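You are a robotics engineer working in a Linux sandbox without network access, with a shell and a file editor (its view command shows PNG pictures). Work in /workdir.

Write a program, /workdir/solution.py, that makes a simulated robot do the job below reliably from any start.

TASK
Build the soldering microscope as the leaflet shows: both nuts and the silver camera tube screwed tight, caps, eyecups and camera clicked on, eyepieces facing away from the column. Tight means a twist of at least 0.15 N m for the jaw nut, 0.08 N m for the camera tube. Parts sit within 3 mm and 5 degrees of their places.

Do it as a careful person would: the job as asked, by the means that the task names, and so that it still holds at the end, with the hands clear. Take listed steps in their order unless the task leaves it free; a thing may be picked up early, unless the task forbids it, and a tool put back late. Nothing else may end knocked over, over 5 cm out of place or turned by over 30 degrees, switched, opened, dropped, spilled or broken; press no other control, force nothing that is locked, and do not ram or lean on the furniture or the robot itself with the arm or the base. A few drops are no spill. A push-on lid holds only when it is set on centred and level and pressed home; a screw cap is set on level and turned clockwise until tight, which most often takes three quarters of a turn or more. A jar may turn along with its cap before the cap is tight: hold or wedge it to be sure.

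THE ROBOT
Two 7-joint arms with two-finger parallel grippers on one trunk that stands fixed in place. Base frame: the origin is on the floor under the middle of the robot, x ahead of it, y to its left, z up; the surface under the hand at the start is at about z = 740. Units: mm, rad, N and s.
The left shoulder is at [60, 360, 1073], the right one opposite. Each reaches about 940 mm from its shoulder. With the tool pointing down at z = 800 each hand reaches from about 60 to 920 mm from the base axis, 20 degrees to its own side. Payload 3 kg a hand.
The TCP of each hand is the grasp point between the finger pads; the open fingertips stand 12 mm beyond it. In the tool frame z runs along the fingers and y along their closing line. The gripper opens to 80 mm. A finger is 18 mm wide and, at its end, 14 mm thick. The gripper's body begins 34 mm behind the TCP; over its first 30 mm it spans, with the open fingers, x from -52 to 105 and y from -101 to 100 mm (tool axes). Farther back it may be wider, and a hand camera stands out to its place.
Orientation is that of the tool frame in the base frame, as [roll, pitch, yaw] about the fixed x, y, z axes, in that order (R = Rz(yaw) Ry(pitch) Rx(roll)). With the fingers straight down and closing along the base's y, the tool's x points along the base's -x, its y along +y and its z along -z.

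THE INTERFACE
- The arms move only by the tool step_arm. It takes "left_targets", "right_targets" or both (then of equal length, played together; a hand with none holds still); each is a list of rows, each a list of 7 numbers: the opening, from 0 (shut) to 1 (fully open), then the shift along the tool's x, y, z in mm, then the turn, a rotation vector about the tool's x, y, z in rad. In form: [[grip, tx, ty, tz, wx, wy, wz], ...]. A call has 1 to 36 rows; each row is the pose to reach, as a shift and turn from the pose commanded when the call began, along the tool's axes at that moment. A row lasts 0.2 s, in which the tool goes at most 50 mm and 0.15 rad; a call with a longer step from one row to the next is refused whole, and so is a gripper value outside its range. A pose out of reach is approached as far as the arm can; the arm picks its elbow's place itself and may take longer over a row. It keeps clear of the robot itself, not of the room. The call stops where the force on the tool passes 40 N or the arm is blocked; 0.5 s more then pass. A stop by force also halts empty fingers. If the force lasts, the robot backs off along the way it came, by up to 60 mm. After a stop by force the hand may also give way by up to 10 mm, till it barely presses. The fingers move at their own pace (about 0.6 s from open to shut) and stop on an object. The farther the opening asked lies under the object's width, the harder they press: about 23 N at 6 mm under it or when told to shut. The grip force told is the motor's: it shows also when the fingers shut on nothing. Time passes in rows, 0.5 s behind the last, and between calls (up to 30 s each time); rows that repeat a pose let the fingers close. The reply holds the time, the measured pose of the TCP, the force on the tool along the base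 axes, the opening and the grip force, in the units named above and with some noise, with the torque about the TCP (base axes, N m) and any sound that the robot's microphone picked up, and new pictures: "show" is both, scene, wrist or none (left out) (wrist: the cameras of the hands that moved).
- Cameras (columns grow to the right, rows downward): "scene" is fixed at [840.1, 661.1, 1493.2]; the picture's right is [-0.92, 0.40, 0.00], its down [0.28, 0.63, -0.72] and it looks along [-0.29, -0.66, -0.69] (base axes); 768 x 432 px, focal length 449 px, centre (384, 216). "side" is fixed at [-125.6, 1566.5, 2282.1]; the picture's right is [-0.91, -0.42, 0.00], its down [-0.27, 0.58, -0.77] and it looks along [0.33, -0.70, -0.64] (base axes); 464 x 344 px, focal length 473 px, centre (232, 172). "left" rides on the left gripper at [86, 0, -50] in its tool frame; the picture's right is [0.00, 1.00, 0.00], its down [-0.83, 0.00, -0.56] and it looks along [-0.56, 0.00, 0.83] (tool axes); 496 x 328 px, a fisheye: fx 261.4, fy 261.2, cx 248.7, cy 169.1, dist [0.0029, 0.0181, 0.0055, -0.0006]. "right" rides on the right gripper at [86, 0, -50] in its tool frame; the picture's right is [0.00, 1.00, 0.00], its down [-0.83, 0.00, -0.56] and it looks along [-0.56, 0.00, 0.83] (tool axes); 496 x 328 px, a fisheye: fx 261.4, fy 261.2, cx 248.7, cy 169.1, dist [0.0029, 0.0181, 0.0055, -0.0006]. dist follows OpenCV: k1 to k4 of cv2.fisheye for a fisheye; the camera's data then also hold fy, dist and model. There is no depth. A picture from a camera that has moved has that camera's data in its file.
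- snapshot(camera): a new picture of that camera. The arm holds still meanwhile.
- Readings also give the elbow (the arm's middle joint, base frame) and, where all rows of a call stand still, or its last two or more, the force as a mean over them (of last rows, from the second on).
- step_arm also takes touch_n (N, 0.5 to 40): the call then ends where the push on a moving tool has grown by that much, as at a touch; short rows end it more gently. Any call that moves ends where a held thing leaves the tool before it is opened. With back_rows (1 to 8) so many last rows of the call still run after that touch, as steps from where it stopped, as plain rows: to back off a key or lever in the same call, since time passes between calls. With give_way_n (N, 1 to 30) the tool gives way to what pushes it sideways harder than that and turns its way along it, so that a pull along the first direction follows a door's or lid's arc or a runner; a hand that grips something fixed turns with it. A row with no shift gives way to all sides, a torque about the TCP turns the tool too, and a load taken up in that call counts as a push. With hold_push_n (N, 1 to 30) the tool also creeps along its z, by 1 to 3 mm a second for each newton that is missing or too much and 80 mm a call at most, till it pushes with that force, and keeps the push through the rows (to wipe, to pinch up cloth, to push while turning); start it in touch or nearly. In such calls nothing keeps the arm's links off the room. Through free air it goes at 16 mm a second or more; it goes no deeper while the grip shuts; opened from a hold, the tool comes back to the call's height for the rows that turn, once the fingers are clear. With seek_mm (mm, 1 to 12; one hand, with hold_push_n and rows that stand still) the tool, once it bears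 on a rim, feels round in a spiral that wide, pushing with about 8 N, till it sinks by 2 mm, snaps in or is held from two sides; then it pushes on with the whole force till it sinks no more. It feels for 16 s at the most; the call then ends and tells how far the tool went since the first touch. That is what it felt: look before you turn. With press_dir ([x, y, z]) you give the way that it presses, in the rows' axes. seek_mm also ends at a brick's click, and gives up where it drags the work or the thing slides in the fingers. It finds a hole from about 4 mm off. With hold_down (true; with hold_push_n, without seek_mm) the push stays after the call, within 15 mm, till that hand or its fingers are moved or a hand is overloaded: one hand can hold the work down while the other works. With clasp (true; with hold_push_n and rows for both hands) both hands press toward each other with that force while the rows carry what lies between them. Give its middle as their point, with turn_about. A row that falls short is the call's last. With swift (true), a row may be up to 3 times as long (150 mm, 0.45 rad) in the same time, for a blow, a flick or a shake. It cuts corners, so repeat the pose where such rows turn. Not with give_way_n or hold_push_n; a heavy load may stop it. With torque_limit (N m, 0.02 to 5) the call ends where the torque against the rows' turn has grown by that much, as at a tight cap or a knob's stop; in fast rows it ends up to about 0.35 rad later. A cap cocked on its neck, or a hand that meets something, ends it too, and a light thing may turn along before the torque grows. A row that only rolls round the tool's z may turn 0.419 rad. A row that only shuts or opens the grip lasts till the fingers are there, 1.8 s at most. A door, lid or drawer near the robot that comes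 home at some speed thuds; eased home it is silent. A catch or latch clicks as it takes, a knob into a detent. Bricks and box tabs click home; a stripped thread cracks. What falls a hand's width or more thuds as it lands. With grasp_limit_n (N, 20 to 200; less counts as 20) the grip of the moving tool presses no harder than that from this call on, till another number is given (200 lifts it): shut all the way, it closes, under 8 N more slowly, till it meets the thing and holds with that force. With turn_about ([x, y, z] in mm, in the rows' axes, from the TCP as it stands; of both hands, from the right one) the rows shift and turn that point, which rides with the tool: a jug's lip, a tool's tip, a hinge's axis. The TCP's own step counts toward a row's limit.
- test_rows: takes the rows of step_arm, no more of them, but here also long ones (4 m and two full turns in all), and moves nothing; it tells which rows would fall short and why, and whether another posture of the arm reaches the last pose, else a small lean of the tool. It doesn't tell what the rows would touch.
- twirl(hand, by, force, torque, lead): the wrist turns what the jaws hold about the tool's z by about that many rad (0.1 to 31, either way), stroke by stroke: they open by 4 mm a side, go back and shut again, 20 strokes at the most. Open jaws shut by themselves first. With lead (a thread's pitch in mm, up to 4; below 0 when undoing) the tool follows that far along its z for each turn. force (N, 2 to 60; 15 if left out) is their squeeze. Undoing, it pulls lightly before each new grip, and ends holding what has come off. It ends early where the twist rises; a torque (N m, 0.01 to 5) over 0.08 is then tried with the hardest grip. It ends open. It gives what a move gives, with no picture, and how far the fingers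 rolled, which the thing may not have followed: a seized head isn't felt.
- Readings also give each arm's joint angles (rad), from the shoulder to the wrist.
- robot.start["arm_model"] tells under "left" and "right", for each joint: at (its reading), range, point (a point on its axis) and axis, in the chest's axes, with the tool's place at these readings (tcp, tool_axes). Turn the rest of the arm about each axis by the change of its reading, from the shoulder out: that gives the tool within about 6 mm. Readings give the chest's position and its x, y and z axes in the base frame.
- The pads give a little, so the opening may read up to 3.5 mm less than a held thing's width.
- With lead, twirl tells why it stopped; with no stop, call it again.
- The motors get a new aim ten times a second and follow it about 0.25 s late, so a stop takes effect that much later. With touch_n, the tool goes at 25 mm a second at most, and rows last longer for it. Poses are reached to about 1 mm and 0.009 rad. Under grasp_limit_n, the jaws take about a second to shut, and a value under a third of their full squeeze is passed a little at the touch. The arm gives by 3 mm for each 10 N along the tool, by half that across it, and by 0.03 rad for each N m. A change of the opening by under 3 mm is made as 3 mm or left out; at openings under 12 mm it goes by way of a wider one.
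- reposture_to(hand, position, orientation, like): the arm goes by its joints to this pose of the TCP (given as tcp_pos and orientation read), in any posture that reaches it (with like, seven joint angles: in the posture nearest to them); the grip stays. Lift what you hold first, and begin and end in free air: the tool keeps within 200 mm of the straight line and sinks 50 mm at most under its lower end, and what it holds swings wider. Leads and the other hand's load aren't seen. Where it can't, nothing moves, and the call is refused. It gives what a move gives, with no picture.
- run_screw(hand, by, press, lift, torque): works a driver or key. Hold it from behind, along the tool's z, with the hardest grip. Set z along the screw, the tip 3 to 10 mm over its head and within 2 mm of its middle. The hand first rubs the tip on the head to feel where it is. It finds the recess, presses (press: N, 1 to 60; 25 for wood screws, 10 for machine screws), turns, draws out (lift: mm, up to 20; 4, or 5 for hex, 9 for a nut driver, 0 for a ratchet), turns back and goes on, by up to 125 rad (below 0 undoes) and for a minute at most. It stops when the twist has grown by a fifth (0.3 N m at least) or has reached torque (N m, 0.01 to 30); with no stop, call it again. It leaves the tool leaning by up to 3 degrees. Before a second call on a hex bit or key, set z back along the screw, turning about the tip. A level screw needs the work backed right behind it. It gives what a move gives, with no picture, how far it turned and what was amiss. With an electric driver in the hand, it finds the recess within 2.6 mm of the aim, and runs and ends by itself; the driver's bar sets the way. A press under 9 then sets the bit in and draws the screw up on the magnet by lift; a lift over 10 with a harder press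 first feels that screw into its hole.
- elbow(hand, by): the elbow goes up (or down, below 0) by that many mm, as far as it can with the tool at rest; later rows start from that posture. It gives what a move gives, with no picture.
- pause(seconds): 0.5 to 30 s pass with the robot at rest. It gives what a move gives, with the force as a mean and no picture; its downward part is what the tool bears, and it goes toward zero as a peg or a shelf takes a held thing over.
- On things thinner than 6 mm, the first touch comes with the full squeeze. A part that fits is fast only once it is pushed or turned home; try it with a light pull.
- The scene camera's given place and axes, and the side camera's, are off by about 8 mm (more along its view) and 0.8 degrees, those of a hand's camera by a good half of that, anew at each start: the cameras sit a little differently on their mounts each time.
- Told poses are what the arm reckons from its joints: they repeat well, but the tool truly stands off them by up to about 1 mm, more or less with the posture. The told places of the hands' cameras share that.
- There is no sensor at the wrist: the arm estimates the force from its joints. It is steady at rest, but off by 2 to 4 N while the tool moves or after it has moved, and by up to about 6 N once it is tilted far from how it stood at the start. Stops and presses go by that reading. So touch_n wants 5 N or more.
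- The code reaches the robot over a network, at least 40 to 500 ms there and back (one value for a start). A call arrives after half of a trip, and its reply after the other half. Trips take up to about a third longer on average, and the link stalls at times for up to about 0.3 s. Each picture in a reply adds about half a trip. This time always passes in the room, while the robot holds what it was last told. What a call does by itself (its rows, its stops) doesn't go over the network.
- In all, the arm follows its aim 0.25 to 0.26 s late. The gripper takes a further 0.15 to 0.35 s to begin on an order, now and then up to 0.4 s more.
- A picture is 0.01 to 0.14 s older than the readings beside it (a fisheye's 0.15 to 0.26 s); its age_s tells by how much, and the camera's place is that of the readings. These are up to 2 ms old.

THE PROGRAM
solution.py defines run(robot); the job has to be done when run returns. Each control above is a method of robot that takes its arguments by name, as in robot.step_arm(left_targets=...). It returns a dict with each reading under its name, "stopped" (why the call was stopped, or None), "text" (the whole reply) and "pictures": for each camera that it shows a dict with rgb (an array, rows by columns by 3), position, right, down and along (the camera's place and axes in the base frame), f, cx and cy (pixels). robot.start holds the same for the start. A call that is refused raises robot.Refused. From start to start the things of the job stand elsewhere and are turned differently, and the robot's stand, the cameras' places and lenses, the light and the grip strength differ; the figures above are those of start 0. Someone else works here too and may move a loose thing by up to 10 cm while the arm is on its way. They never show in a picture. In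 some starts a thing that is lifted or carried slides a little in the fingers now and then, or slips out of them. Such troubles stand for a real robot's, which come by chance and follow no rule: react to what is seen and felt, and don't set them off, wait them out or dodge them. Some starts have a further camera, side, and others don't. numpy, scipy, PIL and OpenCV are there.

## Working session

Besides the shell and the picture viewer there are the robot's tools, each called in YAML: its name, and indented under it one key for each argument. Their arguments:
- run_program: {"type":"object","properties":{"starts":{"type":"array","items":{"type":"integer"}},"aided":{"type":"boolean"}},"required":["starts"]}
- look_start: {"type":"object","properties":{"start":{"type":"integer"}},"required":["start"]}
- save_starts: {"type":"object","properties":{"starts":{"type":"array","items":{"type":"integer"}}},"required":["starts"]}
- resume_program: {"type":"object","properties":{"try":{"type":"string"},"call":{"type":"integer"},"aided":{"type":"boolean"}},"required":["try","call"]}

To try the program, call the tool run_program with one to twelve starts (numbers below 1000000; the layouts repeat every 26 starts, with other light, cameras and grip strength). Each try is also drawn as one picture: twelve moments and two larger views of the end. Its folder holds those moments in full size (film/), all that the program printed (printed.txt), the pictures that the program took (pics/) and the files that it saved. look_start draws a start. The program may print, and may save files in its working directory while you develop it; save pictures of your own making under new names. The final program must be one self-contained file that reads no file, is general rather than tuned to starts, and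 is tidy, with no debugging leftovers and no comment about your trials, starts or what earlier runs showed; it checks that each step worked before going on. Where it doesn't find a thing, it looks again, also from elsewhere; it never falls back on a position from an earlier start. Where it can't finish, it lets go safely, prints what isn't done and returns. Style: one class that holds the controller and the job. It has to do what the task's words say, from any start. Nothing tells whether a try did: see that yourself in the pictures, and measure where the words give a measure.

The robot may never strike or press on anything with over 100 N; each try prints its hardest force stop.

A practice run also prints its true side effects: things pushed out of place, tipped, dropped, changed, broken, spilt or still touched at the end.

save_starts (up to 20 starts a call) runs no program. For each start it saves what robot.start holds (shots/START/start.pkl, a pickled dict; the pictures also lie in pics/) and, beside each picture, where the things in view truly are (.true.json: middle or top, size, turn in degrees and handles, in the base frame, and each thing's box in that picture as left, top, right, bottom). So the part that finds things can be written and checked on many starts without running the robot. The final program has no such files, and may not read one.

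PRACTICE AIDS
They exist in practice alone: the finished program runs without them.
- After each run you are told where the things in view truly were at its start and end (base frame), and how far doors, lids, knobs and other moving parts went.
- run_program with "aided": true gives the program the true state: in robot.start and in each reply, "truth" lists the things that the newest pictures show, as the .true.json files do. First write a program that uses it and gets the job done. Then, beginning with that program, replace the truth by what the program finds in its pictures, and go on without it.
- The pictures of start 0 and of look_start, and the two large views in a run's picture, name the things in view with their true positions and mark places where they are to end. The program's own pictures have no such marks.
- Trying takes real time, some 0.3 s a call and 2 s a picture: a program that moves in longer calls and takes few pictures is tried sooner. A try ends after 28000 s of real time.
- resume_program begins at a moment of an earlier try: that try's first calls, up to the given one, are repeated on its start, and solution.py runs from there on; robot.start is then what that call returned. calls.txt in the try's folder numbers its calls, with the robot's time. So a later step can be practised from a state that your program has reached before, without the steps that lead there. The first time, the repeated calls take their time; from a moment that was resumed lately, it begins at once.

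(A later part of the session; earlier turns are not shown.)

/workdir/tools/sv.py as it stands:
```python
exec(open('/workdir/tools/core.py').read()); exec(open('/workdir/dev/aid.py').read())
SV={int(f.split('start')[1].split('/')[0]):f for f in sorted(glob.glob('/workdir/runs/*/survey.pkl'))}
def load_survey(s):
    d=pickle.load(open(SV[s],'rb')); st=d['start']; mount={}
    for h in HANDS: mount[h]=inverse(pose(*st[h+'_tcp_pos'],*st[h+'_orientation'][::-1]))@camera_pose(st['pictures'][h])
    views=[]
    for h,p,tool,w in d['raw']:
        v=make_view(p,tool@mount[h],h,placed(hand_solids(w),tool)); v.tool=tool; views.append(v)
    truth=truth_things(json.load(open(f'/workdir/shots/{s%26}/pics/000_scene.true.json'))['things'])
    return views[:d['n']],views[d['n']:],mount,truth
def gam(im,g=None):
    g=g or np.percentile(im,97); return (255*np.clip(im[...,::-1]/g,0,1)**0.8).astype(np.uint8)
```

```bash
cd /workdir; cat dev/c7_*.py dev/c8_*.py dev/j1_*.py dev/j2_*.py
```

```text
# ---------------------------------------------------------------- searching the bench

FAINT = 0.27    # The least share of a shape's edges that has to show for it to count as seen.
SEARCH_ORDER = (("holder", "arm", "head", "column", "board"),
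                ("ring", "lens", "camera", "sleeve", "eyepiece", "cup", "cap", "nut"), ("jaw", "tube"))


def bench_grid(bounds, cell):
    x, y = np.meshgrid(np.arange(*bounds[:2], cell), np.arange(*bounds[2:], cell), indexing="ij")
    return np.stack([x, y, np.full(x.shape, TABLE_Z)], -1).astype(np.float32)


def search_image(view):
    """The picture's logarithm, with a fourth layer that is 1 where the hand is not in the way."""
    if not hasattr(view, "layers"):
        rows, columns = view.image.shape[:2]
        pixels = np.stack(np.meshgrid(np.arange(2, columns, 4), np.arange(2, rows, 4)), -1)
        free = cast(view.blockers, view.T[:3, 3], pixel_rays(view, pixels.reshape(-1, 2)))[1] < 0
        free = ndimage.binary_erosion(free.reshape(pixels.shape[:2]), iterations=3, border_value=1)
        view.layers = np.dstack([cv2.GaussianBlur(np.log(view.image + 25), (0, 0), 0.9),
                                 cv2.resize(free.astype(np.float32), (columns, rows))])
    return view.layers


def edge_map(views, grid):
    """Over a level grid, the edges that the views agree on: complex numbers at twice their angle."""
    total, count = np.zeros(grid.shape[:2], np.complex64), np.zeros(grid.shape[:2], np.float32)
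    for view in views:
        near = np.linalg.norm(grid[..., :2] - view.T[:2, 3], axis=-1) < 1.3 * (view.T[2, 3] - TABLE_Z)
        if near.any():
            part = np.ix_(near.any(1), near.any(0))
            pixels = project(view, grid[part])
            flat = sample(search_image(view), pixels)
            seen = near[part] & in_picture(view, pixels, 5) & (flat[..., 3] > 0.9)
            slope = cv2.Sobel(flat, -1, 0, 1)[..., :3] + 1j * cv2.Sobel(flat, -1, 1, 0)[..., :3]
            total[part] += seen * (slope ** 2).sum(-1) / ((abs(slope) ** 2).sum(-1) + 0.35)
            count[part] += seen
    return total / (count + 0.7)


def outline(shape):
    """The level edges that a shape on the bench shows from all round: points, angles and weights."""
    found = []
    for bearing in np.arange(0.3, 2 * PI, PI / 3):
        camera = pose(0, 0, TABLE_Z, bearing, -0.5) @ pose(z=470, roll=PI)
        blank = {"rgb": np.zeros((500, 500, 3)), "f": 330, "cx": 250, "cy": 250}
        found.append(visible_edges(make_view(blank, camera), placed(shape, pose(z=TABLE_Z)), BENCH, 2.0))
    points, tangents, trust = (np.concatenate([getattr(e, name) for e in found])
                               for name in ("points", "tangents", "trust"))
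    heights = np.round((points[:, 2] - TABLE_Z) / 4).astype(int).clip(0)
    trust = trust * (abs(tangents[:, 2]) < 0.6) * (heights < 55)
    shares = np.bincount(heights, trust) / trust.sum()
    keep = (trust > 0) & np.isin(heights, np.argsort(-shares)[:6]) & (shares[heights] > 0.03)
    normals = np.arctan2(tangents[:, 1], tangents[:, 0]) + PI / 2
    return points[keep, :2], 4 * heights[keep], normals[keep], trust[keep] / trust[keep].sum()


def likely_poses(shape, turns, views, bounds, maps, count, scene):
    """The free places on the bench where the edges in the views look most like the shape's."""
    points, heights, normals, weights = outline(shape)
    middle = (points.min(0) + points.max(0)) / 2
    radius = np.linalg.norm(points - middle, axis=1).max()
    cell = 2.5 if radius < 50 else 5.0
    grid, half = bench_grid(bounds, cell), int(radius / cell) + 2
    for height in set(heights):
        if (height, cell) not in maps:
            maps[height, cell] = edge_map(views, grid + np.float32([0, 0, height]))
    steps = int(np.ceil(2 * PI / turns * radius / (1.6 * cell))) if turns else 1
    best, best_yaw = np.zeros(grid.shape[:2]), np.zeros(grid.shape[:2])
    for yaw in np.arange(steps) * 2 * PI / max(turns, 1) / steps:
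        cells = np.round((points - middle) @ pose(yaw=yaw)[:2, :2].T / cell).astype(int) + half
        score = 0
        for height in set(heights):
            kernel, level = np.zeros((2 * half + 1,) * 2, np.complex64), heights == height
            np.add.at(kernel, tuple(cells[level].T), weights[level] * np.exp(2j * (normals[level] + yaw)))
            for part in (np.real, np.imag):
                score = score + cv2.filter2D(part(maps[height, cell]), -1, part(kernel),
                                             borderType=cv2.BORDER_CONSTANT)
        best_yaw[score > best], best = yaw, np.maximum(best, score)
    best *= distances(scene, grid + [0, 0, 8]) > 6
    peaks = np.argwhere((best == ndimage.maximum_filter(best, int(radius / cell) + 3)) & (best > 0.08))
    peaks = sorted(map(tuple, peaks), key=lambda peak: -best[peak])[:count]
    return [pose(*grid[peak], best_yaw[peak]) @ pose(*-middle) for peak in peaks if best[peak] > 0.45 * best.max()]


def best_views(views, point, count):
    """The views that have a point nearest and in sight."""
    def remoteness(view):
        pixel = project(view, point)[None]
        hidden = not in_picture(view, pixel[0], 10) or sample(search_image(view), pixel)[0, 3] < 0.5
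        return np.linalg.norm(point - view.T[:3, 3]) + 1000 * hidden
    return sorted(views, key=remoteness)[:count]


def bench_corner(views):
    """The pose of the bench's near right corner, from the two long straight edges that meet there."""
    grid = bench_grid((120, 1000, -850, 500), 2.5)
    edges = edge_map(views, grid)
    lines = []
    for yaw in np.arange(-10, 10.1, 0.5) * DEG:
        spot = np.round(apply(pose(yaw=-yaw), grid)[..., :2] / 2.5).astype(int) + 600
        along = np.real(edges * np.exp(-2j * yaw))
        near = np.bincount(spot[..., 0].ravel(), (along * (grid[..., 0] < 600)).ravel())
        ahead = (spot[..., 0] > near.argmax()) & (grid[..., 1] < -440)
        right = np.bincount(spot[..., 1].ravel(), (-along * ahead).ravel())
        near, right = (ndimage.gaussian_filter1d(sums, 1.0) for sums in (near, right))
        lines.append((near.max() + right.max(), yaw, near.argmax(), right.argmax()))
    _, yaw, x, y = max(lines)
    return pose(yaw=yaw) @ pose(2.5 * (x - 600), 2.5 * (y - 600), TABLE_Z)


# ---------------------------------------------------------------- postures

def posture_costs(arm, Q):
    """How awkward postures are: near a joint's stop, stretched, or with the elbow out or down."""
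    points, axes, _ = arm_links(arm, Q)
    room = np.minimum(Q - arm.limits[:, 0], arm.limits[:, 1] - Q)
    return (12 * (np.maximum(0.45 - room, 0) ** 2).sum(1) + 6 * np.maximum(1.15 - Q[:, 3], 0) ** 2
            + 2 * axes[:, 3, 2] ** 2 + 0.05 * (Q[:, [2, 4]] ** 2).sum(1)
            + 3 * (points[:, 3, 2] < points[:, 4, 2] - 150))


def link_clearance(arm, Q, scene):
    """The least gap between the links and the scene or the arm's own pedestal, and the tool poses."""
    centres, tools = arm_balls(arm, Q)
    gaps = (distances(scene, centres) - BALL_RADII).min(1)
    own = (distances(arm.pedestal, centres[:, 5:]) - BALL_RADII[5:]).min(1)
    return np.minimum(gaps, own + 15), tools


def carried_clearance(points, tools, scene):
    """The least gap between the scene and points that ride with the tool, for each tool pose."""
    return distances(scene, points @ tools[:, :3, :3].transpose(0, 2, 1) + tools[:, None, :3, 3]).min(1)


def straight_legs(arm, start, end):
    """Postures that split a joint move so that the tool keeps near a straight line on each leg."""
    share = np.linspace(0, 1, 9)[:, None]
    path = arm_links(arm, start + share * (end - start))[2][:, :3, 3]
    bulge = np.linalg.norm(path - path[0] - share * (path[-1] - path[0]), axis=1).max()
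    if bulge < 130 and path[:, 2].min() > min(path[0, 2], path[-1, 2]) - 30:
        return [end]
    middle = (start + end) / 2
    return straight_legs(arm, start, middle) + straight_legs(arm, middle, end)


def shortest_way(lengths):
    """The nodes from the first to the second of a graph (0 is no link), or none."""
    before = csgraph.dijkstra(lengths, indices=1, return_predecessors=True)[1]
    way = [0] if before[0] >= 0 else []
    while way and way[-1] != 1:
        way.append(int(before[way[-1]]))
    return way


def aimed_tool(mount, eye, bearing, slant):
    """The tool pose that has its camera at the eye, looking along a bearing at a slant from below."""
    camera = pose(*eye, bearing) @ pose(pitch=-slant) @ pose(yaw=PI / 2, roll=PI)
    return camera @ inverse(mount)


def parking_pose(arm):
    return pose(330, 20 + 390 * arm.side, 1300) @ TOOL_DOWN


# Places of a hand camera over the left half of the bench: x, y, bearing and slant in degrees.
OVERVIEW = [(330, 330, 0, 15), (330, 90, 0, 15), (480, 60, -30, 5), (470, 200, -80, 12),
            (660, 90, 15, 28), (640, 330, 0, 28), (640, 260, 85, 15), (430, 290, 45, 18)]

# Bearings and slants in degrees from which the left camera sees the base to be calibrated.
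CALIBRATION = [(-90, 35), (-20, 10), (-20, 48), (60, 35)]

HOVER = 70.0    # How far over a grasp or a seat's mouth the hand looks first.
JAW_PLAY = 5.0    # The gap between each open finger and the part.
MOST_AWKWARD = 9.0    # The highest cost of a grasp that is still used.


# ---------------------------------------------------------------- the controller and the job

class MicroscopeBuilder:
    """Drives the two arms and builds the microscope. A step that goes wrong raises RuntimeError."""

    def __init__(self, robot):
        self.robot = robot
        self.now, self.sounds = dict(robot.start), []
        self.arms, self.aim, self.opening, self.mount = {}, {}, {}, {}
        for hand in HANDS:
            arm = read_arm(robot.start["arm_model"][hand], robot.start["chest position"])
            arm.pedestal = solid("unknown", 90, 600, 1170, pose(*arm.point[0][:2]))
            arm.side = np.sign(arm.point[0][1])
            self.arms[hand] = arm
            self.aim[hand] = self.tool(hand)
            self.opening[hand] = FULLY_OPEN
            self.mount[hand] = inverse(self.tool(hand)) @ camera_pose(robot.start["pictures"][hand])
        self.held = dict.fromkeys(HANDS)
        self.things, self.built = [], {}
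        self.room, self.bounds = UNSEEN_ROOM, None
        self.chance = np.random.default_rng(0)

    # ------------------------------------------------------------ readings and plain moves

    def call(self, control, **options):
        reply = getattr(self.robot, control)(**options)
        self.now.update(reply)
        self.sounds += [line for line in reply["text"].splitlines() if line.startswith("heard")]
        return reply

    def tool(self, hand):
        return pose(*self.now[hand + "_tcp_pos"], *self.now[hand + "_orientation"][::-1])

    def joints(self, hand):
        return np.array(self.now[hand + "_joint angles"], float)

    def glide(self, hand, goal=None, opening=None, step=40.0, rest=0, **options):
        """Sets the fingers, then moves the tool straight by so many mm a row. Tells whether it got there."""
        goal = self.aim[hand] if goal is None else goal
        wait = opening is not None
        if wait:
            self.opening[hand] = float(np.clip(opening, 0, FULLY_OPEN))
        while True:
            way = to_twist(inverse(self.aim[hand]) @ goal)
            turn = 0.41 if abs(way[:5]).max() < 1e-6 else 0.12
            count = max(1, int(np.ceil(max(np.linalg.norm(way[:3]) / step, np.linalg.norm(way[3:]) / turn))))
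            shares = np.minimum(np.arange(1 - wait, count + rest + 1) / count, 1)
            rows = [[self.opening[hand] / FULLY_OPEN, *(way * share).tolist()] for share in shares[:36]]
            reply = self.call("step_arm", **{hand + "_targets": rows}, **options)
            self.aim[hand] = rigid(self.aim[hand] @ from_twist(rows[-1][1:]))
            short = reply["stopped"] or "out of reach" in reply["text"]
            if short or "hold_push_n" in options:
                self.aim[hand] = self.tool(hand)
                return not short
            if len(shares) <= 36:
                return True
            wait = False

    def look(self, hand, goal=None):
        """Moves there and takes a picture with that hand's camera."""
        self.glide(hand, goal, rest=2, show="wrist")
        picture = self.now["pictures"].get(hand) or self.call("snapshot", camera=hand)["pictures"][hand]
        tool = self.tool(hand)
        view = make_view(picture, tool @ self.mount[hand], hand,
                         placed(hand_solids(self.now[hand + "_grip_width"]), tool))
        view.tool = tool
        return view

    # ------------------------------------------------------------ moves through the room

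    def scene(self, *without):
        """The solids of the room and of all things that are not in a hand."""
        skip = [*without, *self.held.values()]
        return join(self.room, *[solids_of(t) for t in self.things if not any(t is s for s in skip)])

    def other_arm(self, hand):
        other = HANDS[hand == "left"]
        centres = arm_balls(self.arms[other], self.joints(other))[0][0]
        return join(self.arms[other].pedestal, solid("unknown", 115, -110, 15, self.tool(other)),
                    *[solid("unknown", 0.9 * r, -r, r, pose(*c)) for c, r in zip(centres, BALL_RADII)])

    def riding_points(self, hand):
        """Points on the hand and on what it holds, in the tool frame."""
        points = list(hand_points(self.now[hand + "_grip_width"]))
        if self.held[hand]:
            points.append(apply(self.held[hand].in_hand, surface_points(SHAPES[self.held[hand].kind], 14)))
        return np.vstack(points)

    def posture(self, hand, T, scene, near=None, pull=0.03):
        """The cost and the joint angles of the best posture at a tool pose."""
        arm = self.arms[hand]
        Q = arm_postures(arm, T)
        if not len(Q):
            return np.inf, None
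        near = self.joints(hand) if near is None else near
        costs = posture_costs(arm, Q) + pull * ((Q - near) ** 2).sum(1)
        best = np.argsort(costs)[:60]
        gaps = link_clearance(arm, Q[best], scene)[0]
        costs = np.where(gaps > 5, costs[best] + (np.maximum(55 - gaps, 0) / 30) ** 2, np.inf)
        return costs.min(), Q[best[costs.argmin()]]

    def lifted_postures(self, hand, q, scene):
        """Postures like this one, with the tool higher up and drawn in."""
        arm = self.arms[hand]
        T, found = arm_links(arm, q)[2][0], []
        inward = np.r_[unit(arm.point[0][:2] - T[:2, 3]), 0]
        for height in (900, 990, 1080, 1170, 1260):
            for draw in (0, 50, 120) if height > T[2, 3] + 30 else ():
                cost, lifted = self.posture(hand, shifted(T, inward * draw + UP * (height - T[2, 3])), scene, q, 1.0)
                if cost < 5:
                    found.append(lifted)
                    break
        return found

    def stray_postures(self, hand, start, goal, scene, count):
        """Postures somewhere between two others, with the tool at chance places over the bench."""
        arm, found = self.arms[hand], []
        for share in self.chance.random(count):
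            near = start + share * (goal - start)
            T = pose(yaw=self.chance.normal(0, 0.4)) @ arm_links(arm, near)[2][0]
            T[:3, 3] = self.chance.uniform((250, -400, 950), (700, 400, 1330))
            cost, q = self.posture(hand, T, scene, near, 0.3)
            if cost < 6:
                found.append(q)
        return found

    def route(self, hand, goal):
        """Postures by which the arm gets to the goal posture, clear of everything."""
        arm, points, start = self.arms[hand], self.riding_points(hand), self.joints(hand)
        scene = join(self.scene(), self.other_arm(hand))

        def gaps(Q):
            links, tools = link_clearance(arm, Q, scene)
            return np.minimum(links, carried_clearance(points, tools, join(scene, arm.pedestal))), tools[:, :3, 3]

        def clear(a, b):
            along, path = gaps(np.linspace(a, b, 3 + int(abs(b - a).max() / 0.05)))
            wanted = np.minimum(*[along[end] - 3 + 0.25 * np.linalg.norm(path - path[end], axis=1) for end in (0, -1)])
            return (along >= np.minimum(wanted, 28)).all()

        if clear(start, goal):
            return [goal]
        nodes, tried = [start, goal], {(0, 1): False}
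        more = self.lifted_postures(hand, start, scene) + self.lifted_postures(hand, goal, scene)
        for _ in range(6):
            nodes += [q for q in more if gaps(q)[0][0] > 18]
            lengths = np.linalg.norm(np.array(nodes)[:, None] - nodes, axis=2) + 0.3
            while True:
                for (i, j), is_clear in tried.items():
                    if not is_clear:
                        lengths[i, j] = lengths[j, i] = 0
                way = shortest_way(lengths)
                untried = [leg for leg in map(tuple, map(sorted, zip(way, way[1:]))) if leg not in tried]
                if not untried:
                    break
                tried[untried[0]] = clear(*[nodes[k] for k in untried[0]])
            if way:
                return [nodes[k] for k in way[1:]]
            more = self.stray_postures(hand, start, goal, scene, 20)
        raise RuntimeError(f"no clear way for the {hand} arm")

    def travel(self, hand, T, q=None):
        """Takes the tool to a pose in free air, round whatever is in the way."""
        arm = self.arms[hand]
        if q is None:
            cost, q = self.posture(hand, T, join(self.scene(), self.other_arm(hand)))
            if cost == np.inf:
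                raise RuntimeError(f"the {hand} arm cannot reach there")
        for via in self.route(hand, q):
            for leg in straight_legs(arm, self.joints(hand), via):
                end = T if leg is q else arm_links(arm, leg)[2][0]
                angles = Rotation.from_matrix(end[:3, :3]).as_euler("xyz")
                try:
                    reply = self.call("reposture_to", hand=hand, position=end[:3, 3].tolist(),
                                      orientation=angles.tolist(), like=leg.tolist())
                except self.robot.Refused as refusal:
                    raise RuntimeError(f"the {hand} arm's move was refused: {refusal}") from refusal
                self.aim[hand] = self.tool(hand) if reply["stopped"] else end
                if reply["stopped"]:
                    raise RuntimeError(f"the {hand} arm was stopped: {reply['stopped']}")

    def park(self, hand):
        T = parking_pose(self.arms[hand])
        if np.linalg.norm(self.tool(hand)[:3, 3] - T[:3, 3]) > 20:
            self.travel(hand, T)

    # ------------------------------------------------------------ looking

    def look_from(self, hand, point, bearing, slant, distance):
        """A picture of a point from the nearest clear place in that direction, if there is one."""
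        scene, points = join(self.scene(), self.other_arm(hand)), self.riding_points(hand)
        back = -apply(pose(yaw=bearing, pitch=-slant), [0, 0, -1.0])
        for further in range(0, 240, 30):
            T = aimed_tool(self.mount[hand], point + back * (distance + further), bearing, slant)
            if carried_clearance(points, T[None], join(scene, self.arms[hand].pedestal))[0] > 30:
                cost, q = self.posture(hand, T, scene)
                if cost < 2.5:
                    self.travel(hand, T, q)
                    return [self.look(hand)]
        return []

    def overview(self, hand):
        """Pictures from high up that cover this arm's half of the bench."""
        side, views = self.arms[hand].side, []
        for x, y, bearing, slant in OVERVIEW:
            self.travel(hand, aimed_tool(self.mount[hand], (x, y * side, 1130), bearing * side * DEG, slant * DEG))
            views.append(self.look(hand))
        return views

    def calibrate(self, base, views):
        """Corrects each camera's mount, and the views, by how the base plate looks in them."""
        item = guess(SHAPES["base"], base.T, level_doubt(6, 0.04, 0.7))
        errors = fine_fit([item], views, self.scene(base), (5, 3, 1.5, 0.9), calibrate=True)
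        base.T = item.T
        for hand in HANDS:
            self.mount[hand] = self.mount[hand] @ from_twist(errors[hand])
        for view in views:
            view.T = view.tool @ self.mount[view.hand]

    def missing(self, kind):
        return KIT[kind].count - sum(thing.kind == kind for thing in self.things)

    def add(self, kind, T):
        thing = SimpleNamespace(kind=kind, T=T, built=False, support=None, rack=None)
        self.things.append(thing)
        return thing

    def find_base(self, views):
        """The base is found before the cameras are calibrated, so each trial fit calibrates them."""
        trials = []
        for T in likely_poses(SHAPES["base"], 1, views, self.bounds, {}, 3, self.room):
            for yaw in (0, PI):
                trials.append(guess(SHAPES["base"], T @ pose(yaw=yaw), level_doubt(6, 0.04, 0.7)))
                fine_fit(trials[-1:], best_views(views, T[:3, 3], 8), BENCH, (4, 2, 1), calibrate=True)
        best = max(trials, key=lambda item: item.support, default=None)
        if best and best.support > FAINT:
            return self.add("base", best.T)

    def find(self, kinds, views, bounds=None):
        """Adds the missing things of these kinds that the views show lying ready on the bench."""
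        scene, maps, trials = self.scene(), {}, []
        for kind in filter(self.missing, kinds):
            entry, shape = KIT[kind], ready_shape(kind)
            turns = entry.turns or int(entry.alike > 1)
            doubt = [4, 15, 0.5, 1e-4, 0.02, 0.02] if kind == "leaflet" else level_doubt(4, 0.1 if turns else 1e-4)
            for T in likely_poses(shape, turns, views, bounds or self.bounds, maps, 3 + 3 * entry.count, scene):
                near = best_views(views, T[:3, 3] + 10 * UP, 6)
                for k in range(max(1, entry.alike // max(turns, 1))):
                    turned = T @ pose(yaw=2 * PI * k / entry.alike)
                    trials.append((kind, fit(shape, turned, doubt, near, scene, turned)))
        taken = join()
        for kind, item in sorted(trials, key=lambda trial: -trial[1].support):
            solids = placed(item.shape, item.T)
            if self.missing(kind) and item.support > FAINT and distances(taken, solids["T"][:, :3, 3]).min() > 3:
                taken = join(taken, solids)
                thing = self.add(kind, item.T @ KIT[kind].rest)
                if KIT[kind].rack:
                    thing.rack = self.add(KIT[kind].rack, item.T)

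    def survey(self):
        """Finds the bench, the base and all parts, and calibrates the hand cameras on the way."""
        views = []
        self.park("right")
        for hand in HANDS:
            views += self.overview(hand)
            self.park(hand)
        corner = bench_corner(views)
        x, y = corner[:2, 3]
        self.bounds = (x + 12, x + 650, y + 15, y + 1180)
        room = join(BENCH, placed(SURROUNDINGS, corner))
        self.room = room
        base = self.find_base(views)
        if base is None:
            raise RuntimeError("the base was not found")
        self.built["base"] = base
        self.calibrate(base, views)
        self.find(("head", "column", "arm", "holder"), views)
        self.find(("leaflet",), views)
        self.room = join(room, placed(keep_out(0, 700, 0, 1200, 45 + 160 * self.missing("column")), corner))
        for hand in HANDS:
            for bearing, slant in CALIBRATION:
                views += self.look_from(hand, apply(base.T, [10, 0, 25]),
                                        bearing * self.arms[hand].side * DEG, slant * DEG, 200)
            self.park(hand)
        self.room = room
        self.calibrate(base, views)
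        for kinds in SEARCH_ORDER:
            self.find(kinds, views)
```

```bash
cd /workdir; cat dev/j3_*.py dev/j4_*.py dev/j5_*.py dev/aid.py dev/log.py dev/r1.py; cat tools/build.sh
```

```text
    # ------------------------------------------------------------ choosing a grasp

    def stances(self, hand, grip, poses, way, scene):
        """The cheapest of the part's poses for a hand with that grip, which comes and goes by a way."""
        body, fingers = hand_points(min(grip.width + 2 * JAW_PLAY, FULLY_OPEN))
        scene_now = join(scene, self.arms[hand].pedestal)
        best = SimpleNamespace(cost=np.inf)
        for T in poses:
            tool = T @ grip.T
            path = np.array([shifted(tool, way * share) for share in (0, 0.07, 0.2, 0.45, 0.7, 1)])
            if not len(arm_postures(self.arms[hand], tool, 0.1)):
                continue
            body_gap = carried_clearance(body, path, scene_now).min()
            finger_gap = carried_clearance(fingers, path[:4], scene_now).min()
            cost = (max(22 - body_gap, 0) ** 2 / 150 + max(5 - finger_gap, 0) ** 2 / 15
                    + 0.75 * angle_between(way, -tool[:3, 2]) ** 2)
            if body_gap < 2.5 or finger_gap < 0.5 or cost > best.cost:
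                continue
            low_cost, low = self.posture(hand, tool, scene, pull=0.02)
            if cost + low_cost < best.cost:
                high_cost, high = self.posture(hand, path[-1], scene, low, 1.0)
                cost += max(low_cost, (low_cost + high_cost) / 2)
                if cost < best.cost:
                    best = SimpleNamespace(cost=cost, hand=hand, grip=grip, T=T, high=path[-1], q=high)
        return best

    def plan(self, things, goals, way, hands=HANDS):
        """The cheapest choice of a thing, a hand and a grip to take it to one of the goal poses."""
        best = SimpleNamespace(cost=MOST_AWKWARD, thing=None)
        for thing in things:
            scene = self.scene(thing)
            starts = [thing.T @ turn for turn in symmetries(thing.kind)]
            for grip in sorted(GRIPS[thing.kind], key=lambda grip: grip.cost + grip.tilt ** 2):
                for hand in hands if grip.cost + 0.4 < best.cost else ():
                    take = self.stances(hand, grip, starts, HOVER * UP, scene)
                    if grip.cost + take.cost < best.cost:
                        put = self.stances(hand, grip, goals, way, scene)
                        cost = grip.cost + take.cost + put.cost
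                        if cost < best.cost:
                            best = SimpleNamespace(cost=cost, thing=thing, hand=hand, grip=grip, take=take, put=put)
        return best if best.thing else None

    def best_stance(self, options, poses, way, scene):
        """The cheapest hand and grip for a part that stays where it is."""
        best = min((self.stances(hand, grip, poses, way, scene) for grip in options for hand in HANDS),
                   key=lambda stance: stance.cost)
        if best.cost > MOST_AWKWARD:
            raise RuntimeError("no hand can get at it")
        return best

    # ------------------------------------------------------------ close looks

    def with_load(self, view):
        thing = self.held[view.hand]
        if thing is None:
            return view
        return changed_view(view, placed(SHAPES[thing.kind], view.tool @ thing.in_hand))

    def sight(self, things, views, doubt, axes, start=np.eye(4)):
        """Fits things to the views as one body. Its pose is the move that corrects them."""
        return fit(join(*map(solids_of, things)), start, doubt,
                   [self.with_load(view) for view in views], self.scene(*things), axes)

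    def carried_by(self, root):
        """A thing and all that is built on it."""
        return [root, *[t for thing in self.things if thing.support is root for t in self.carried_by(thing)]]

    def move(self, root, T):
        for thing in self.carried_by(root):
            thing.T = rigid(T @ thing.T)

    def locate(self, thing, views, doubt, axes=None):
        """Corrects a thing's pose by close views. Tells whether they show it."""
        item = self.sight([thing], views, doubt, thing.T if axes is None else axes)
        if item.support > FAINT:
            self.move(thing, item.T)
        return item.support > FAINT

    def body_of(self, thing):
        """The head, which turns in its seat, if the thing is built on it, and else the base."""
        return thing if thing.kind in ("head", "base") else self.body_of(thing.support)

    def near(self, support, mouth):
        """The things that are fast to a support round a place."""
        return [thing for thing in self.carried_by(self.body_of(support))
                if distances(solids_of(thing), mouth[:3, 3]) < 40]

    def locate_work(self, support, mouth, views):
        """Corrects the pose of all that is fast to a support by how it looks round a place."""
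        body = self.body_of(support)
        if body.kind == "head":
            doubt, axes = [1.5, 1.5, 0.8, 0.008, 0.008, 0.05], body.T @ pose(z=80)
        else:
            lean = 0.008 if "column" in self.built else 0.001
            doubt, axes = [1.5, 1.5, 0.8, lean, lean, 0.01], mouth
        item = self.sight(self.near(support, mouth), views, doubt, axes)
        if item.support > FAINT:
            self.move(body, item.T)
        return item.support > FAINT

    def look_round(self, hand, things, mouth):
        """A view from where the tool is, and the two nearby that best fix things round a place."""
        first, scene = self.look(hand), join(self.scene(), self.other_arm(hand))
        solids, others = join(*map(solids_of, things)), self.scene(*things)
        points, start, q = self.riding_points(hand), self.aim[hand], self.joints(hand)
        across = unit(start[:3, 1] - mouth[:3, 2] * (start[:3, 1] @ mouth[:3, 2]))
        options = []
        for sideways in (-55, -20, 20, 55):
            for ahead in (-60, -30, 0, 30, 60):
                T = shifted(start, sideways * across + ahead * np.cross(across, mouth[:3, 2]))
                if carried_clearance(points, np.array([T, (T + start) / 2]), scene).min() > 12:
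                    view = changed_view(self.with_load(first), join(), T @ inverse(start))
                    options.append((T, information(view, solids, others, mouth)))
        known = np.diag(np.array([2, 2, 1, 0.01, 0.01, 0.01]) ** -2.0)
        known += information(self.with_load(first), solids, others, mouth)
        views = [first]
        while options and len(views) < 3:
            best = np.argmin([np.linalg.inv(known + gain)[:2, :2].trace() for _, gain in options])
            T, gain = options.pop(best)
            if self.posture(hand, T, scene, q, 3.0)[0] < self.posture(hand, start, scene, q, 3.0)[0] + 1.5:
                if len(views) > 1 and carried_clearance(points, (T + self.aim[hand])[None] / 2, scene)[0] < 12:
                    self.glide(hand, start)
                views.append(self.look(hand, T))
                known += gain
                options = [option for option in options if np.linalg.norm(option[0] - T) > 38]
        self.glide(hand, start)
        return views

    def gauge(self, hand, views):
        """Corrects how the thing sits in the fingers. Tells whether the views show it there."""
        thing, tool = self.held[hand], views[-1].tool
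        riding = [changed_view(view, self.scene(), tool @ inverse(view.tool)) for view in views]
        firm, slid = (fit(SHAPES[thing.kind], tool @ thing.in_hand, [shift, 0.4, shift, 0.006, lean, 0.006],
                          riding, join(), tool) for shift, lean in ((0.2, 0.012), (2.5, 0.06)))
        item = slid if slid.support > 1.15 * firm.support else firm
        if item.support > FAINT:
            thing.in_hand = inverse(tool) @ item.T
        return item.support > FAINT

    # ------------------------------------------------------------ taking and putting

    def pick(self, plan):
        hand, thing, grip = plan.hand, plan.thing, plan.grip
        thing.T = plan.take.T
        self.park(HANDS[hand == "left"])
        self.travel(hand, plan.take.high, plan.take.q)
        self.opening[hand] = min(grip.width + 2 * JAW_PLAY, FULLY_OPEN)
        turn = 1e-4 if KIT[thing.kind].turns == 0 and abs(thing.T[2, 2]) > 0.9 else 0.05
        views = [self.look(hand)]
        doubt = level_doubt(3, turn, 0.7)
        self.locate(thing, views, doubt, pose(*thing.T[:3, 3]))
        views.append(self.look(hand, shifted(thing.T @ grip.T, 25 * UP)))
        self.locate(thing, views, doubt, pose(*thing.T[:3, 3]))
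        self.glide(hand, thing.T @ grip.T, step=5, touch_n=8)
        self.glide(hand, opening=grip.width - (3.9 if thing.kind == 'cup' else 10))
        thing.in_hand = inverse(self.tool(hand)) @ thing.T
        thing.in_hand[1, 3] = 0
        self.held[hand] = thing
        self.glide(hand, shifted(self.aim[hand], 10 * UP), step=4)
        view = self.look(hand, shifted(self.aim[hand], (HOVER - 10) * UP))
        self.gauge(hand, [view])

    def press(self, hand, way, force, **options):
        """Pushes along a way with a force, and eases off again."""
        self.glide(hand, rest=4, hold_push_n=force, press_dir=(way @ self.aim[hand][:3, :3]).tolist(), **options)
        reply = dict(self.now)
        push = max(-way @ self.now[hand + "_wrist_force"], 0)
        self.glide(hand, shifted(self.aim[hand], -way * 0.3 * push), step=3, rest=1)
        self.aim[hand] = self.tool(hand)
        return reply

    def put(self, plan, step):
        hand, thing = plan.hand, plan.thing
        support = self.built[step.support]
        seat = inverse(support.T) @ plan.put.T

        def over(height):
            return support.T @ seat @ pose(z=height) @ inverse(thing.in_hand)

        def mouth():
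            return support.T @ seat @ pose(z=step.lead)

        def left():
            return (inverse(support.T @ seat) @ self.tool(hand) @ thing.in_hand)[2, 3]

        self.travel(hand, plan.put.high, plan.put.q)
        views = self.look_round(hand, self.near(support, mouth()), mouth())
        self.gauge(hand, views)
        self.locate_work(support, mouth(), views)
        self.locate(support, views, [0.5, 0.5, 0.3, 0.004, 0.004, 0.008 if KIT[support.kind].turns else 1e-4], mouth())
        self.gauge(hand, [self.look(hand, over(step.lead + 12))])
        self.glide(hand, over(step.lead + 3), step=3, rest=1)
        self.sounds = []
        lag = self.aim[hand] @ inverse(self.tool(hand))
        self.glide(hand, lag @ over(max(step.lead - 8, -3)), step=1.5, touch_n=7)
        if step.lead > 5 and not self.now["stopped"]:
            self.glide(hand, lag @ over(min(8, step.lead - 8)), step=5, touch_n=9)
            if not self.now["stopped"]:
                self.glide(hand, lag @ over(-3), step=1.5, touch_n=7)
        print("   left", round(left(), 1))
        axis = (support.T @ seat)[:3, 2]
        if left() > step.thread + 2.5 + 1.5 * step.click:
            self.press(hand, -axis, 8, seek_mm=3)
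            print("   left", round(left(), 1))
        for force in (10, 15, 20, 25, 30) if step.click and step.name != 'second cup' else ():
            if self.sounds:
                break
            r = self.press(hand, -axis, force)
            print("   press", force, r[hand + "_wrist_force"], round(left(), 1), self.sounds)
        seat = seat @ pose(z=step.thread)
        thing.T = support.T @ seat
        self.held[hand] = None
        self.glide(hand, opening=plan.grip.width + 2 * JAW_PLAY)
        self.glide(hand, shifted(self.aim[hand], axis * 15), step=8)
        self.glide(hand, shifted(self.aim[hand], axis * max(30, step.lead)))
        views = self.look_round(hand, [thing], thing.T)
        self.locate_work(support, mouth(), views)
        thing.T = support.T @ seat
        self.locate(thing, views, [1.5, 1.5, 2, 0.015, 0.015, 0.02 if KIT[thing.kind].turns else 1e-4])
        print("   off", to_twist(inverse(support.T @ seat) @ thing.T) * [1, 1, 1, 57, 57, 57])
        thing.built, thing.support = True, support
        self.built[step.name] = thing

    def do(self, step):
        goal = self.built[step.support].T @ step.seat
        if step.kind == "head":
            goal = goal @ pose(yaw=heading(self.built["base"].T) - heading(goal))
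        things = [thing for thing in self.things if thing.kind == step.kind and not thing.built]
        plan = self.plan(things, [goal @ turn for turn in symmetries(step.kind)], goal[:3, 2] * (step.lead + 50))
        print(step.name, plan.hand, round(plan.grip.tilt / DEG), plan.grip.T[:3, 3], round(plan.take.cost, 1), round(plan.put.cost, 1))
        self.pick(plan)
        self.put(plan, step)

    # ------------------------------------------------------------ screwing and straightening

    def reach_for(self, stance):
        self.park(HANDS[stance.hand == "left"])
        self.travel(stance.hand, stance.high, stance.q)
        self.opening[stance.hand] = min(stance.grip.width + 2 * JAW_PLAY, FULLY_OPEN)

    def free_turns(self, hand, T, grip, scene, most):
        """The angles, at most so far apart, between which a hand can turn a part about its z."""
        body, fingers = hand_points(grip.width + 2 * JAW_PLAY)
        ends = []
        for sign in (-1, 1):
            angle, q = 0.0, self.joints(hand)
            usual = self.posture(hand, T @ grip.T, scene, q, 1.0)[0]
            while abs(angle) < most:
                tool = T @ pose(yaw=angle + 0.1 * sign) @ grip.T
                cost, q = self.posture(hand, tool, scene, q, 1.0)
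                if (cost > usual + 1 or carried_clearance(body, tool[None], scene)[0] < 8
                        or carried_clearance(fingers, tool[None], scene)[0] < 0.5):
                    break
                angle += 0.1 * sign
            ends.append(angle)
        if ends[1] - ends[0] <= most:
            return ends
        middle = np.clip(0, ends[0] + most / 2, ends[1] - most / 2)
        return middle - most / 2, middle + most / 2

    def screw(self, step):
        """Turns a part down its thread stroke by stroke, till it resists twice running.

        The last strokes are short, and on the tube the pads then lie across the way in which the
        head, which is loose in the objective, drags it along.
        """
        thing, support = self.built[step.name], self.built[step.support]
        turns = [pose(), pose(yaw=PI)] if step.kind == "tube" else symmetries(step.kind)
        height = np.clip((inverse(support.T @ step.seat) @ thing.T)[2, 3], 0, step.thread)
        scene = self.scene(thing)
        seats = [support.T @ step.seat @ pose(z=height) @ turn for turn in turns]
        stance = self.best_stance(GRIPS[step.kind], seats, HOVER * UP, scene)
        hand, grip, seat = stance.hand, stance.grip, inverse(support.T) @ stance.T
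        self.reach_for(stance)
        self.locate_work(support, thing.T, self.look_round(hand, self.near(support, thing.T), thing.T))
        T = support.T @ seat
        self.glide(hand, T @ pose(z=20) @ grip.T)
        self.glide(hand, T @ grip.T, step=5, touch_n=8)
        low, high = self.free_turns(hand, T, grip, scene, 2.8)
        turned, resisted = 0.0, 0
        print("   screw", hand, grip.tilt / DEG, low, high, height)
        while resisted < 2:
            if turned > 2 * PI * step.thread + 12:
                raise RuntimeError("it does not get tight")
            stroke = min(max(0 if resisted else 2 * PI * step.thread - 2 - turned, 0.4), high - low)
            start = np.clip(stroke / 2, low + stroke, high)
            T = support.T @ seat @ pose(z=-min(turned / (2 * PI), height))
            self.glide(hand, T @ pose(yaw=start) @ grip.T)
            self.glide(hand, T @ pose(yaw=start - stroke) @ grip.T, opening=grip.width - 10)
            twist = self.now[hand + "_ft_torque"][2]; F = np.array(self.now[hand + "_wrist_force"]); w = self.now[hand + "_grip_width"]
            self.glide(hand, opening=grip.width + 2 * JAW_PLAY)
            twist -= self.now[hand + "_ft_torque"][2]
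            resisted = resisted + 1 if twist > step.torque + 0.02 else 0
            turned += stroke
            print(f"   {turned:.1f} {twist:.2f} {w}", *self.sounds[-1:], end=";")
        thing.T = support.T @ step.seat
        self.glide(hand, opening=grip.width + 4 * JAW_PLAY if step.kind == "tube" else None)
        self.glide(hand, shifted(self.aim[hand], 55 * UP), step=15)
        return hand

    def head_error(self):
        return wrap(heading(self.built["base"].T) - heading(self.built["head"].T))

    def locate_head(self, hand):
        """Finds how far the head has been turned."""
        head = self.built["head"]
        group, top = self.carried_by(head), head.T @ pose(-20, 0, 100)
        views = self.look_round(hand, group, top)
        turns = [head.T @ pose(yaw=yaw) @ inverse(head.T) for yaw in np.arange(-96, 37, 12) * DEG]
        item = max((self.sight(group, views, [1, 1, 0.6, 0.008, 0.008, 0.1], head.T, turn) for turn in turns),
                   key=lambda item: item.support)
        if item.support < FAINT:
            raise RuntimeError("the head is not seen")
        self.move(head, item.T)

    def head_handles(self):
        """The kind and pose of the outermost round thing on each eye tube."""
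        for name, tube in zip(("first", "second"), EYE_TUBES):
            outer = self.built.get(name + " cup") or self.built.get(name + " eyepiece")
            yield (outer.kind, outer.T) if outer else ("eyepiece", self.built["head"].T @ tube @ pose(z=-41))

    def straighten_head(self):
        """Turns the head till the eyepieces face away from the column."""
        head = self.built["head"]
        for _ in range(5):
            print("   head error", self.head_error() / DEG)
            if abs(self.head_error()) < 2 * DEG:
                return
            angle = np.clip(self.head_error(), -0.7, 0.7)
            turn, best = head.T @ pose(yaw=angle) @ inverse(head.T), SimpleNamespace(cost=MOST_AWKWARD)
            scene, rest = self.scene(), self.scene(*self.carried_by(head))
            for kind, T in self.head_handles():
                for hand, grip, spin in product(HANDS, GRIPS[kind][:3], symmetries(kind)[::2]):
                    stance = self.stances(hand, grip, [T @ spin], HOVER * T[:3, 2], scene)
                    if stance.cost < best.cost:
                        after = self.stances(hand, grip, [turn @ T @ spin], HOVER * turn[:3, :3] @ T[:3, 2], rest)
                        stance.cost = max(stance.cost, after.cost)
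                        best = min(best, stance, key=lambda stance: stance.cost)
            if best.cost == MOST_AWKWARD:
                raise RuntimeError("no hand can get at the head")
            hand, hold = best.hand, inverse(head.T) @ best.T
            self.reach_for(best)
            self.locate_work(head, best.T, self.look_round(hand, self.carried_by(head), best.T))
            self.glide(hand, head.T @ hold @ pose(z=25) @ best.grip.T)
            self.glide(hand, head.T @ hold @ best.grip.T, step=5, touch_n=8)
            self.glide(hand, opening=best.grip.width - 10)
            angle = np.clip(self.head_error(), -0.7, 0.7)
            for share in np.linspace(0, 1, 2 + int(abs(angle) / 0.15))[1:]:
                self.glide(hand, head.T @ pose(yaw=share * angle) @ hold @ best.grip.T, step=4)
                print("    F", np.array(self.now[hand + "_wrist_force"]))
            self.move(head, head.T @ pose(yaw=angle) @ inverse(head.T))
            self.glide(hand, opening=best.grip.width + 2 * JAW_PLAY)
            self.glide(hand, head.T @ hold @ pose(z=HOVER) @ best.grip.T, step=15)
            self.locate_head(hand)
        raise RuntimeError("the head does not stay straight")

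    def push_home(self, step):
        """Presses a part with the fingertips till it clicks."""
        thing, support = self.built[step.name], self.built[step.support]
        axis = thing.T[:3, 2]
        stance = self.best_stance(PUSHES[step.kind], [thing.T @ turn for turn in symmetries(step.kind)],
                                  50 * axis, self.scene(thing))
        hand, spot = stance.hand, inverse(thing.T) @ stance.T
        self.reach_for(stance)
        self.locate_work(support, thing.T, self.look_round(hand, self.near(support, thing.T), thing.T))
        self.glide(hand, thing.T @ spot @ pose(z=6) @ stance.grip.T, step=15)
        self.sounds = []
        self.glide(hand, thing.T @ spot @ pose(z=-4) @ stance.grip.T, step=1.5, touch_n=7)
        for force in (10, 15, 20, 25, 30):
            r = self.press(hand, -axis, force)
            print("   push", force, r[hand + "_wrist_force"], to_twist(inverse(thing.T @ spot) @ self.tool(hand) @ inverse(stance.grip.T))[:3], self.sounds)
            if self.sounds:
                break
        self.glide(hand, shifted(self.aim[hand], 45 * axis), step=15)
        return hand

# ---- practice only
import pickle,json,time,os
np.set_printoptions(precision=2,suppress=True,linewidth=170)
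def truth_things(things):
    out=[]
    for t in things:
        x,y,z=t['centre']; a=t['yaw']*DEG; T=pose(x,y,740,a); n=t['name']
        m={'microscope base':[('base',pose(yaw=PI/2))],'board holder':[('holder',pose())],'phone circuit board':[('board',pose(z=12)),('tray',pose())],
           'holder jaw':[('jaw',pose(4.4,yaw=PI))],'square column':[('column',pose(z=5)),('block',pose())],'height sleeve':[('sleeve',pose())],
           'focus arm':[('arm',pose(yaw=PI/2)@pose(61.5))],'ring light':[('ring',pose())],'objective lens':[('lens',pose())],
           'microscope head':[('head',pose(yaw=PI/2)@pose(11.3,0,4)),('stand',pose(yaw=PI/2)@pose(11.3))],'eyepiece':[('eyepiece',pose())],'jaw nut':[('nut',pose())],'column cap':[('cap',pose())]}.get(n,[])
        out+=[SimpleNamespace(kind=k,T=T@o) for k,o in m]
    return out

# ---- practice only: logging and checkpoints
import traceback
REC=[]; NC=[0]; VERB=[True]
_call=MicroscopeBuilder.call
def _c(self,control,**o):
    try: r=_call(self,control,**o)
    finally: NC[0]+=1
    h=o.get('hand') or ('left' if 'left_targets' in o else 'right')
    odd=r.get('stopped') or r.get('sound') or control in('twirl','pause') or 'hold_push_n' in o or 'torque_limit' in o
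    if control!='snapshot':
        t=r['text']; extra=' | '.join(l for l in t.split('\n') if not l.startswith(('left_','right_','left joints','right joints','clock','chest','Picture','picture')) and l.strip())
        line=f"  #{NC[0]} {control[:5]} {h[0]} {[k for k in o if k not in('hand','left_targets','right_targets','position','orientation','like')]} p={np.array(r[h+'_tcp_pos'])} F={np.array(r[h+'_wrist_force'])} Tz={r[h+'_ft_torque'][2]} w={r[h+'_grip_width']} t={r['clock']} {extra.replace('; the commanded pose now lies on the row'+chr(39)+'s line, as far along as the tool got','').replace('the force on the tool changed by as much as was asked','touch')[:400]}"
        open('trace.txt','a').write(line+'\n')
        if odd and VERB[0]: print(line)
    return r
MicroscopeBuilder.call=_c
_look=MicroscopeBuilder.look
def _l(self,hand,goal=None):
    v=_look(self,hand,goal); v.n=NC[0]; v.key=float(v.image[::37,::41].sum()); return v
MicroscopeBuilder.look=_l
_fit=fit
def fit(shape,T,doubt,views,scene,axes=None):
    it=_fit(shape,T,doubt,views,scene,axes); who=sys._getframe(1).f_code.co_name; who=sys._getframe(2).f_code.co_name if who in('sight','<genexpr>') else who
    if who!='find':
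        kind=[k for k in SHAPES if SHAPES[k] is shape]; kind=kind[0] if kind else '+'.join(t.kind for t in sys._getframe(1).f_locals.get('things',[]))
        REC.append(dict(who=who,kind=kind,shape=shape,T0=T,T=it.T,doubt=doubt,axes=axes,scene=scene,support=it.support,call=NC[0],views=[{k:x for k,x in vars(v).items() if k not in('image','layers')} for v in views]))
        line=f"  [{len(REC)-1}] {who} {kind} sup {it.support:.2f} seen {it.seen:.0f} move {it.move*[1,1,1,57,57,57]} err {it.error[:3]}"
        open('trace.txt','a').write(line+'\n')
        if VERB[0]: print(line)
    return it
import sys
def save(b,name):
    pickle.dump(({k:v for k,v in vars(b).items() if k not in('robot','now','views')},NC[0]),open(f'ck_{name.replace(" ","_")}.pkl','wb')); print('== before',name,'call',NC[0],'clock',b.now['clock'])
def load(robot,path):
    b=MicroscopeBuilder.__new__(MicroscopeBuilder); d,NC[0]=pickle.load(open(path,'rb')); vars(b).update(d); b.robot=robot; b.chance=np.random.default_rng(0); b.now=dict(robot.start); b.sounds=[]
    for t in b.things:
        t.T=rigid(t.T)
        if not hasattr(t,'support'): t.support=None
    for st in STEPS:
        if st.name in b.built: b.built[st.name].support=b.built[st.support]
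    return b
def finish():
    pickle.dump(REC,open('rec.pkl','wb')); print('cpu',round(time.process_time()))
def run(robot):
    b=load(robot,'/workdir/runs/022_start0/ck_first_cup.pkl'); VERB[0]=False
    try:
        for st in STEPS[17:]:
            save(b,st.name); b.do(st); print(b.sounds, b.head_error()/DEG)
            if not b.sounds: h=b.push_home(st); b.locate_head(h); print(b.head_error()/DEG)
        save(b,'end')
        b.straighten_head()
    except Exception: traceback.print_exc(file=sys.stdout)
    finish()
#!/bin/bash
# build.sh [extra files]: concatenates the pieces into solution.py
cd /workdir; cat dev/c[0-8]_*.py dev/j[0-9]_*.py "$@" > solution.py; python -m py_compile solution.py && wc -l solution.py
```

```bash
cd /workdir; cat tools/rec.py tools/mock.py /tmp/p1.py; ls runs; ls /tmp/*.pkl
```

```text
exec(open('/workdir/tools/sv.py').read())
from PIL import Image
class Run:
    def __init__(s,n):
        s.d=glob.glob(f'/workdir/runs/{n}*')[0]; s.R=pickle.load(open(s.d+'/rec.pkl','rb'))
        s.files=sorted(f for f in glob.glob(s.d+'/pics/*.png'))
    def view(s,d):
        v=SimpleNamespace(**d); f=d.get('file')
        if f is None:
            if not hasattr(s,'J'): s.J=[(f,json.load(open(f[:-3]+'json'))) for f in s.files if f[-8:-4] in('left','ight')]
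            fs=sorted((x for x in s.J if v.hand in x[0]),key=lambda x:np.linalg.norm(np.array(x[1]['position'])-apply(v.tool,[86,0,-50]))+100*np.linalg.norm(np.array(x[1]['right'])-v.tool[:3,1]))
            f=fs[0][0]
            if 'key' in d: f=min((x[0] for x in fs[:4]),key=lambda f:abs(cv2.GaussianBlur(np.array(Image.open(f).convert('RGB'),np.float32),(0,0),0.6)[::37,::41].sum()-d['key']))
        v.image=cv2.GaussianBlur(np.array(Image.open(f).convert('RGB'),np.float32),(0,0),0.6); v.file=f; return v
    def show(s,i,half=60,sc=3,which=None,raw=False,centre=None):
        r=s.R[i]; out=[]
        for k,d in enumerate(r['views']):
            if which is not None and k not in [w%len(r['views']) for w in which]: continue
            v=s.view(d); S=placed(r['shape'],r['T']); c=S['T'][:,:3,3].mean(0) if centre is None else apply(r['T'],centre)
            if raw: out.append(overlay(v,None,None,c,half,sc,label=f'{i} raw'))
            out.append(overlay(v,S,r['scene'],c,half,sc,label=f"{i} {r['who']} {r['kind']} {r['support']:.2f}"))
        return out
exec(open('/workdir/tools/sv.py').read())
exec(compile(''.join(open(f).read() for f in sorted(glob.glob('/workdir/dev/j[0-9]_*.py'))),'jobs','exec'))
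def mock(s):
    d=pickle.load(open(SV[s],'rb')); b=MicroscopeBuilder(SimpleNamespace(start=d['start'],Refused=KeyError))
    V,C,m,tr=load_survey(s); 
    f=f'/tmp/mock{s}.pkl'
    if os.path.exists(f):
        b.things,b.built,b.room,b.bounds,b.mount=pickle.load(open(f,'rb'))
    else:
        b.park=lambda h:None; b.overview=lambda h:[v for v in V if v.hand==h]
        def lf(h,*a):
            if not(C and C[0].hand==h): return []
            v=C.pop(0); v.T=v.tool@b.mount[h]; return [v]
        b.look_from=lf
        t0=time.time(); b.survey(); print('survey',s,round(time.time()-t0),[k for k in KIT if b.missing(k)])
        for t in b.things:
            ts=[u for u in tr if u.kind==t.kind]
            if ts:
                u=min(ts,key=lambda u:np.linalg.norm(u.T[:3,3]-t.T[:3,3])); e=np.linalg.norm(u.T[:2,3]-t.T[:2,3]); n=KIT[t.kind].turns if t.kind in KIT else 0
                a=wrap(heading(t.T)-heading(u.T),2*PI/n)/DEG if n else 0
                if e>2.5 or abs(a)>3: print('   off',t.kind,round(e,1),round(a))
        pickle.dump((b.things,b.built,b.room,b.bounds,b.mount),open(f,'wb'))
    for h in HANDS: b.now[h+'_joint angles']=b.posture(h,parking_pose(b.arms[h]),BENCH)[1]
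    return b
def from_ck(path,s=0):
    b=MicroscopeBuilder.__new__(MicroscopeBuilder); d,_=pickle.load(open(path,'rb')); vars(b).update(d); b.now={}; b.chance=np.random.default_rng(0)
    for h in HANDS: park_mock(b,h)
    return b
def park_mock(b,h):
    T=parking_pose(b.arms[h]); b.now[h+'_joint angles']=b.arms[h].at; b.now[h+'_joint angles']=b.posture(h,T,BENCH)[1]; b.now[h+'_grip_width']=50
    b.now[h+'_tcp_pos']=T[:3,3]; b.now[h+'_orientation']=Rotation.from_matrix(T[:3,:3]).as_euler('xyz')
exec(open('/workdir/tools/mock.py').read())
for s in map(int,sys.argv[1:]):
    b=mock(s); t0=time.time(); out=[]
    for st in STEPS:
        goal=b.built[st.support].T@st.seat
        if st.kind=='head': goal=goal@pose(yaw=heading(b.built['base'].T)-heading(goal))
        goals=[goal@S for S in symmetries(st.kind)]
        things=[t for t in b.things if t.kind==st.kind and not t.built]
        if not things: out.append(st.kind+":MISSING"); b.built[st.name]=b.add(st.kind,goal); b.built[st.name].built=True; continue
        p=b.plan(things,goals,goal[:3,2]*(st.lead+50))
        if p is None: out.append(f'{st.kind}:NONE'); t=things[0]; t.T=goal
        else:
            t=p.thing; t.T=p.put.T
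            if p.cost>2.5 or p.grip.tilt: out.append(f'{st.kind}:{p.hand[0]}{p.grip.tilt/DEG:.0f},{p.take.cost:.1f}+{p.put.cost:.1f}')
        t.built=True; b.built[st.name]=t
    print(s,round(time.time()-t0),' '.join(out),flush=True)
003_start0
004_start0
005_start19
006_start3
007_start0
007_start1
008_start15
008_start19
008_start2
008_start22
008_start24
008_start3
008_start4
008_start5
008_start6
008_start7
008_start8
008_start9
009_start0
010_start0
011_start0
012_start0
013_start0
014_start0
015_start0
016_start0
017_start0
018_start0
019_start0
020_start0
021_start0
022_start0
023_start0
/tmp/H.pkl
/tmp/ba1.pkl
/tmp/ba2.pkl
/tmp/det0.pkl
/tmp/det1.pkl
/tmp/det15.pkl
/tmp/det19.pkl
/tmp/det2.pkl
/tmp/det22.pkl
/tmp/det24.pkl
/tmp/det3.pkl
/tmp/det4.pkl
/tmp/det5.pkl
/tmp/det6.pkl
/tmp/det7.pkl
/tmp/det8.pkl
/tmp/det9.pkl
/tmp/mock0.pkl
/tmp/mock1.pkl
/tmp/mock15.pkl
/tmp/mock19.pkl
/tmp/mock2.pkl
/tmp/mock22.pkl
/tmp/mock24.pkl
/tmp/mock3.pkl
/tmp/mock4.pkl
/tmp/mock5.pkl
/tmp/mock6.pkl
/tmp/mock7.pkl
/tmp/mock8.pkl
/tmp/mock9.pkl
```

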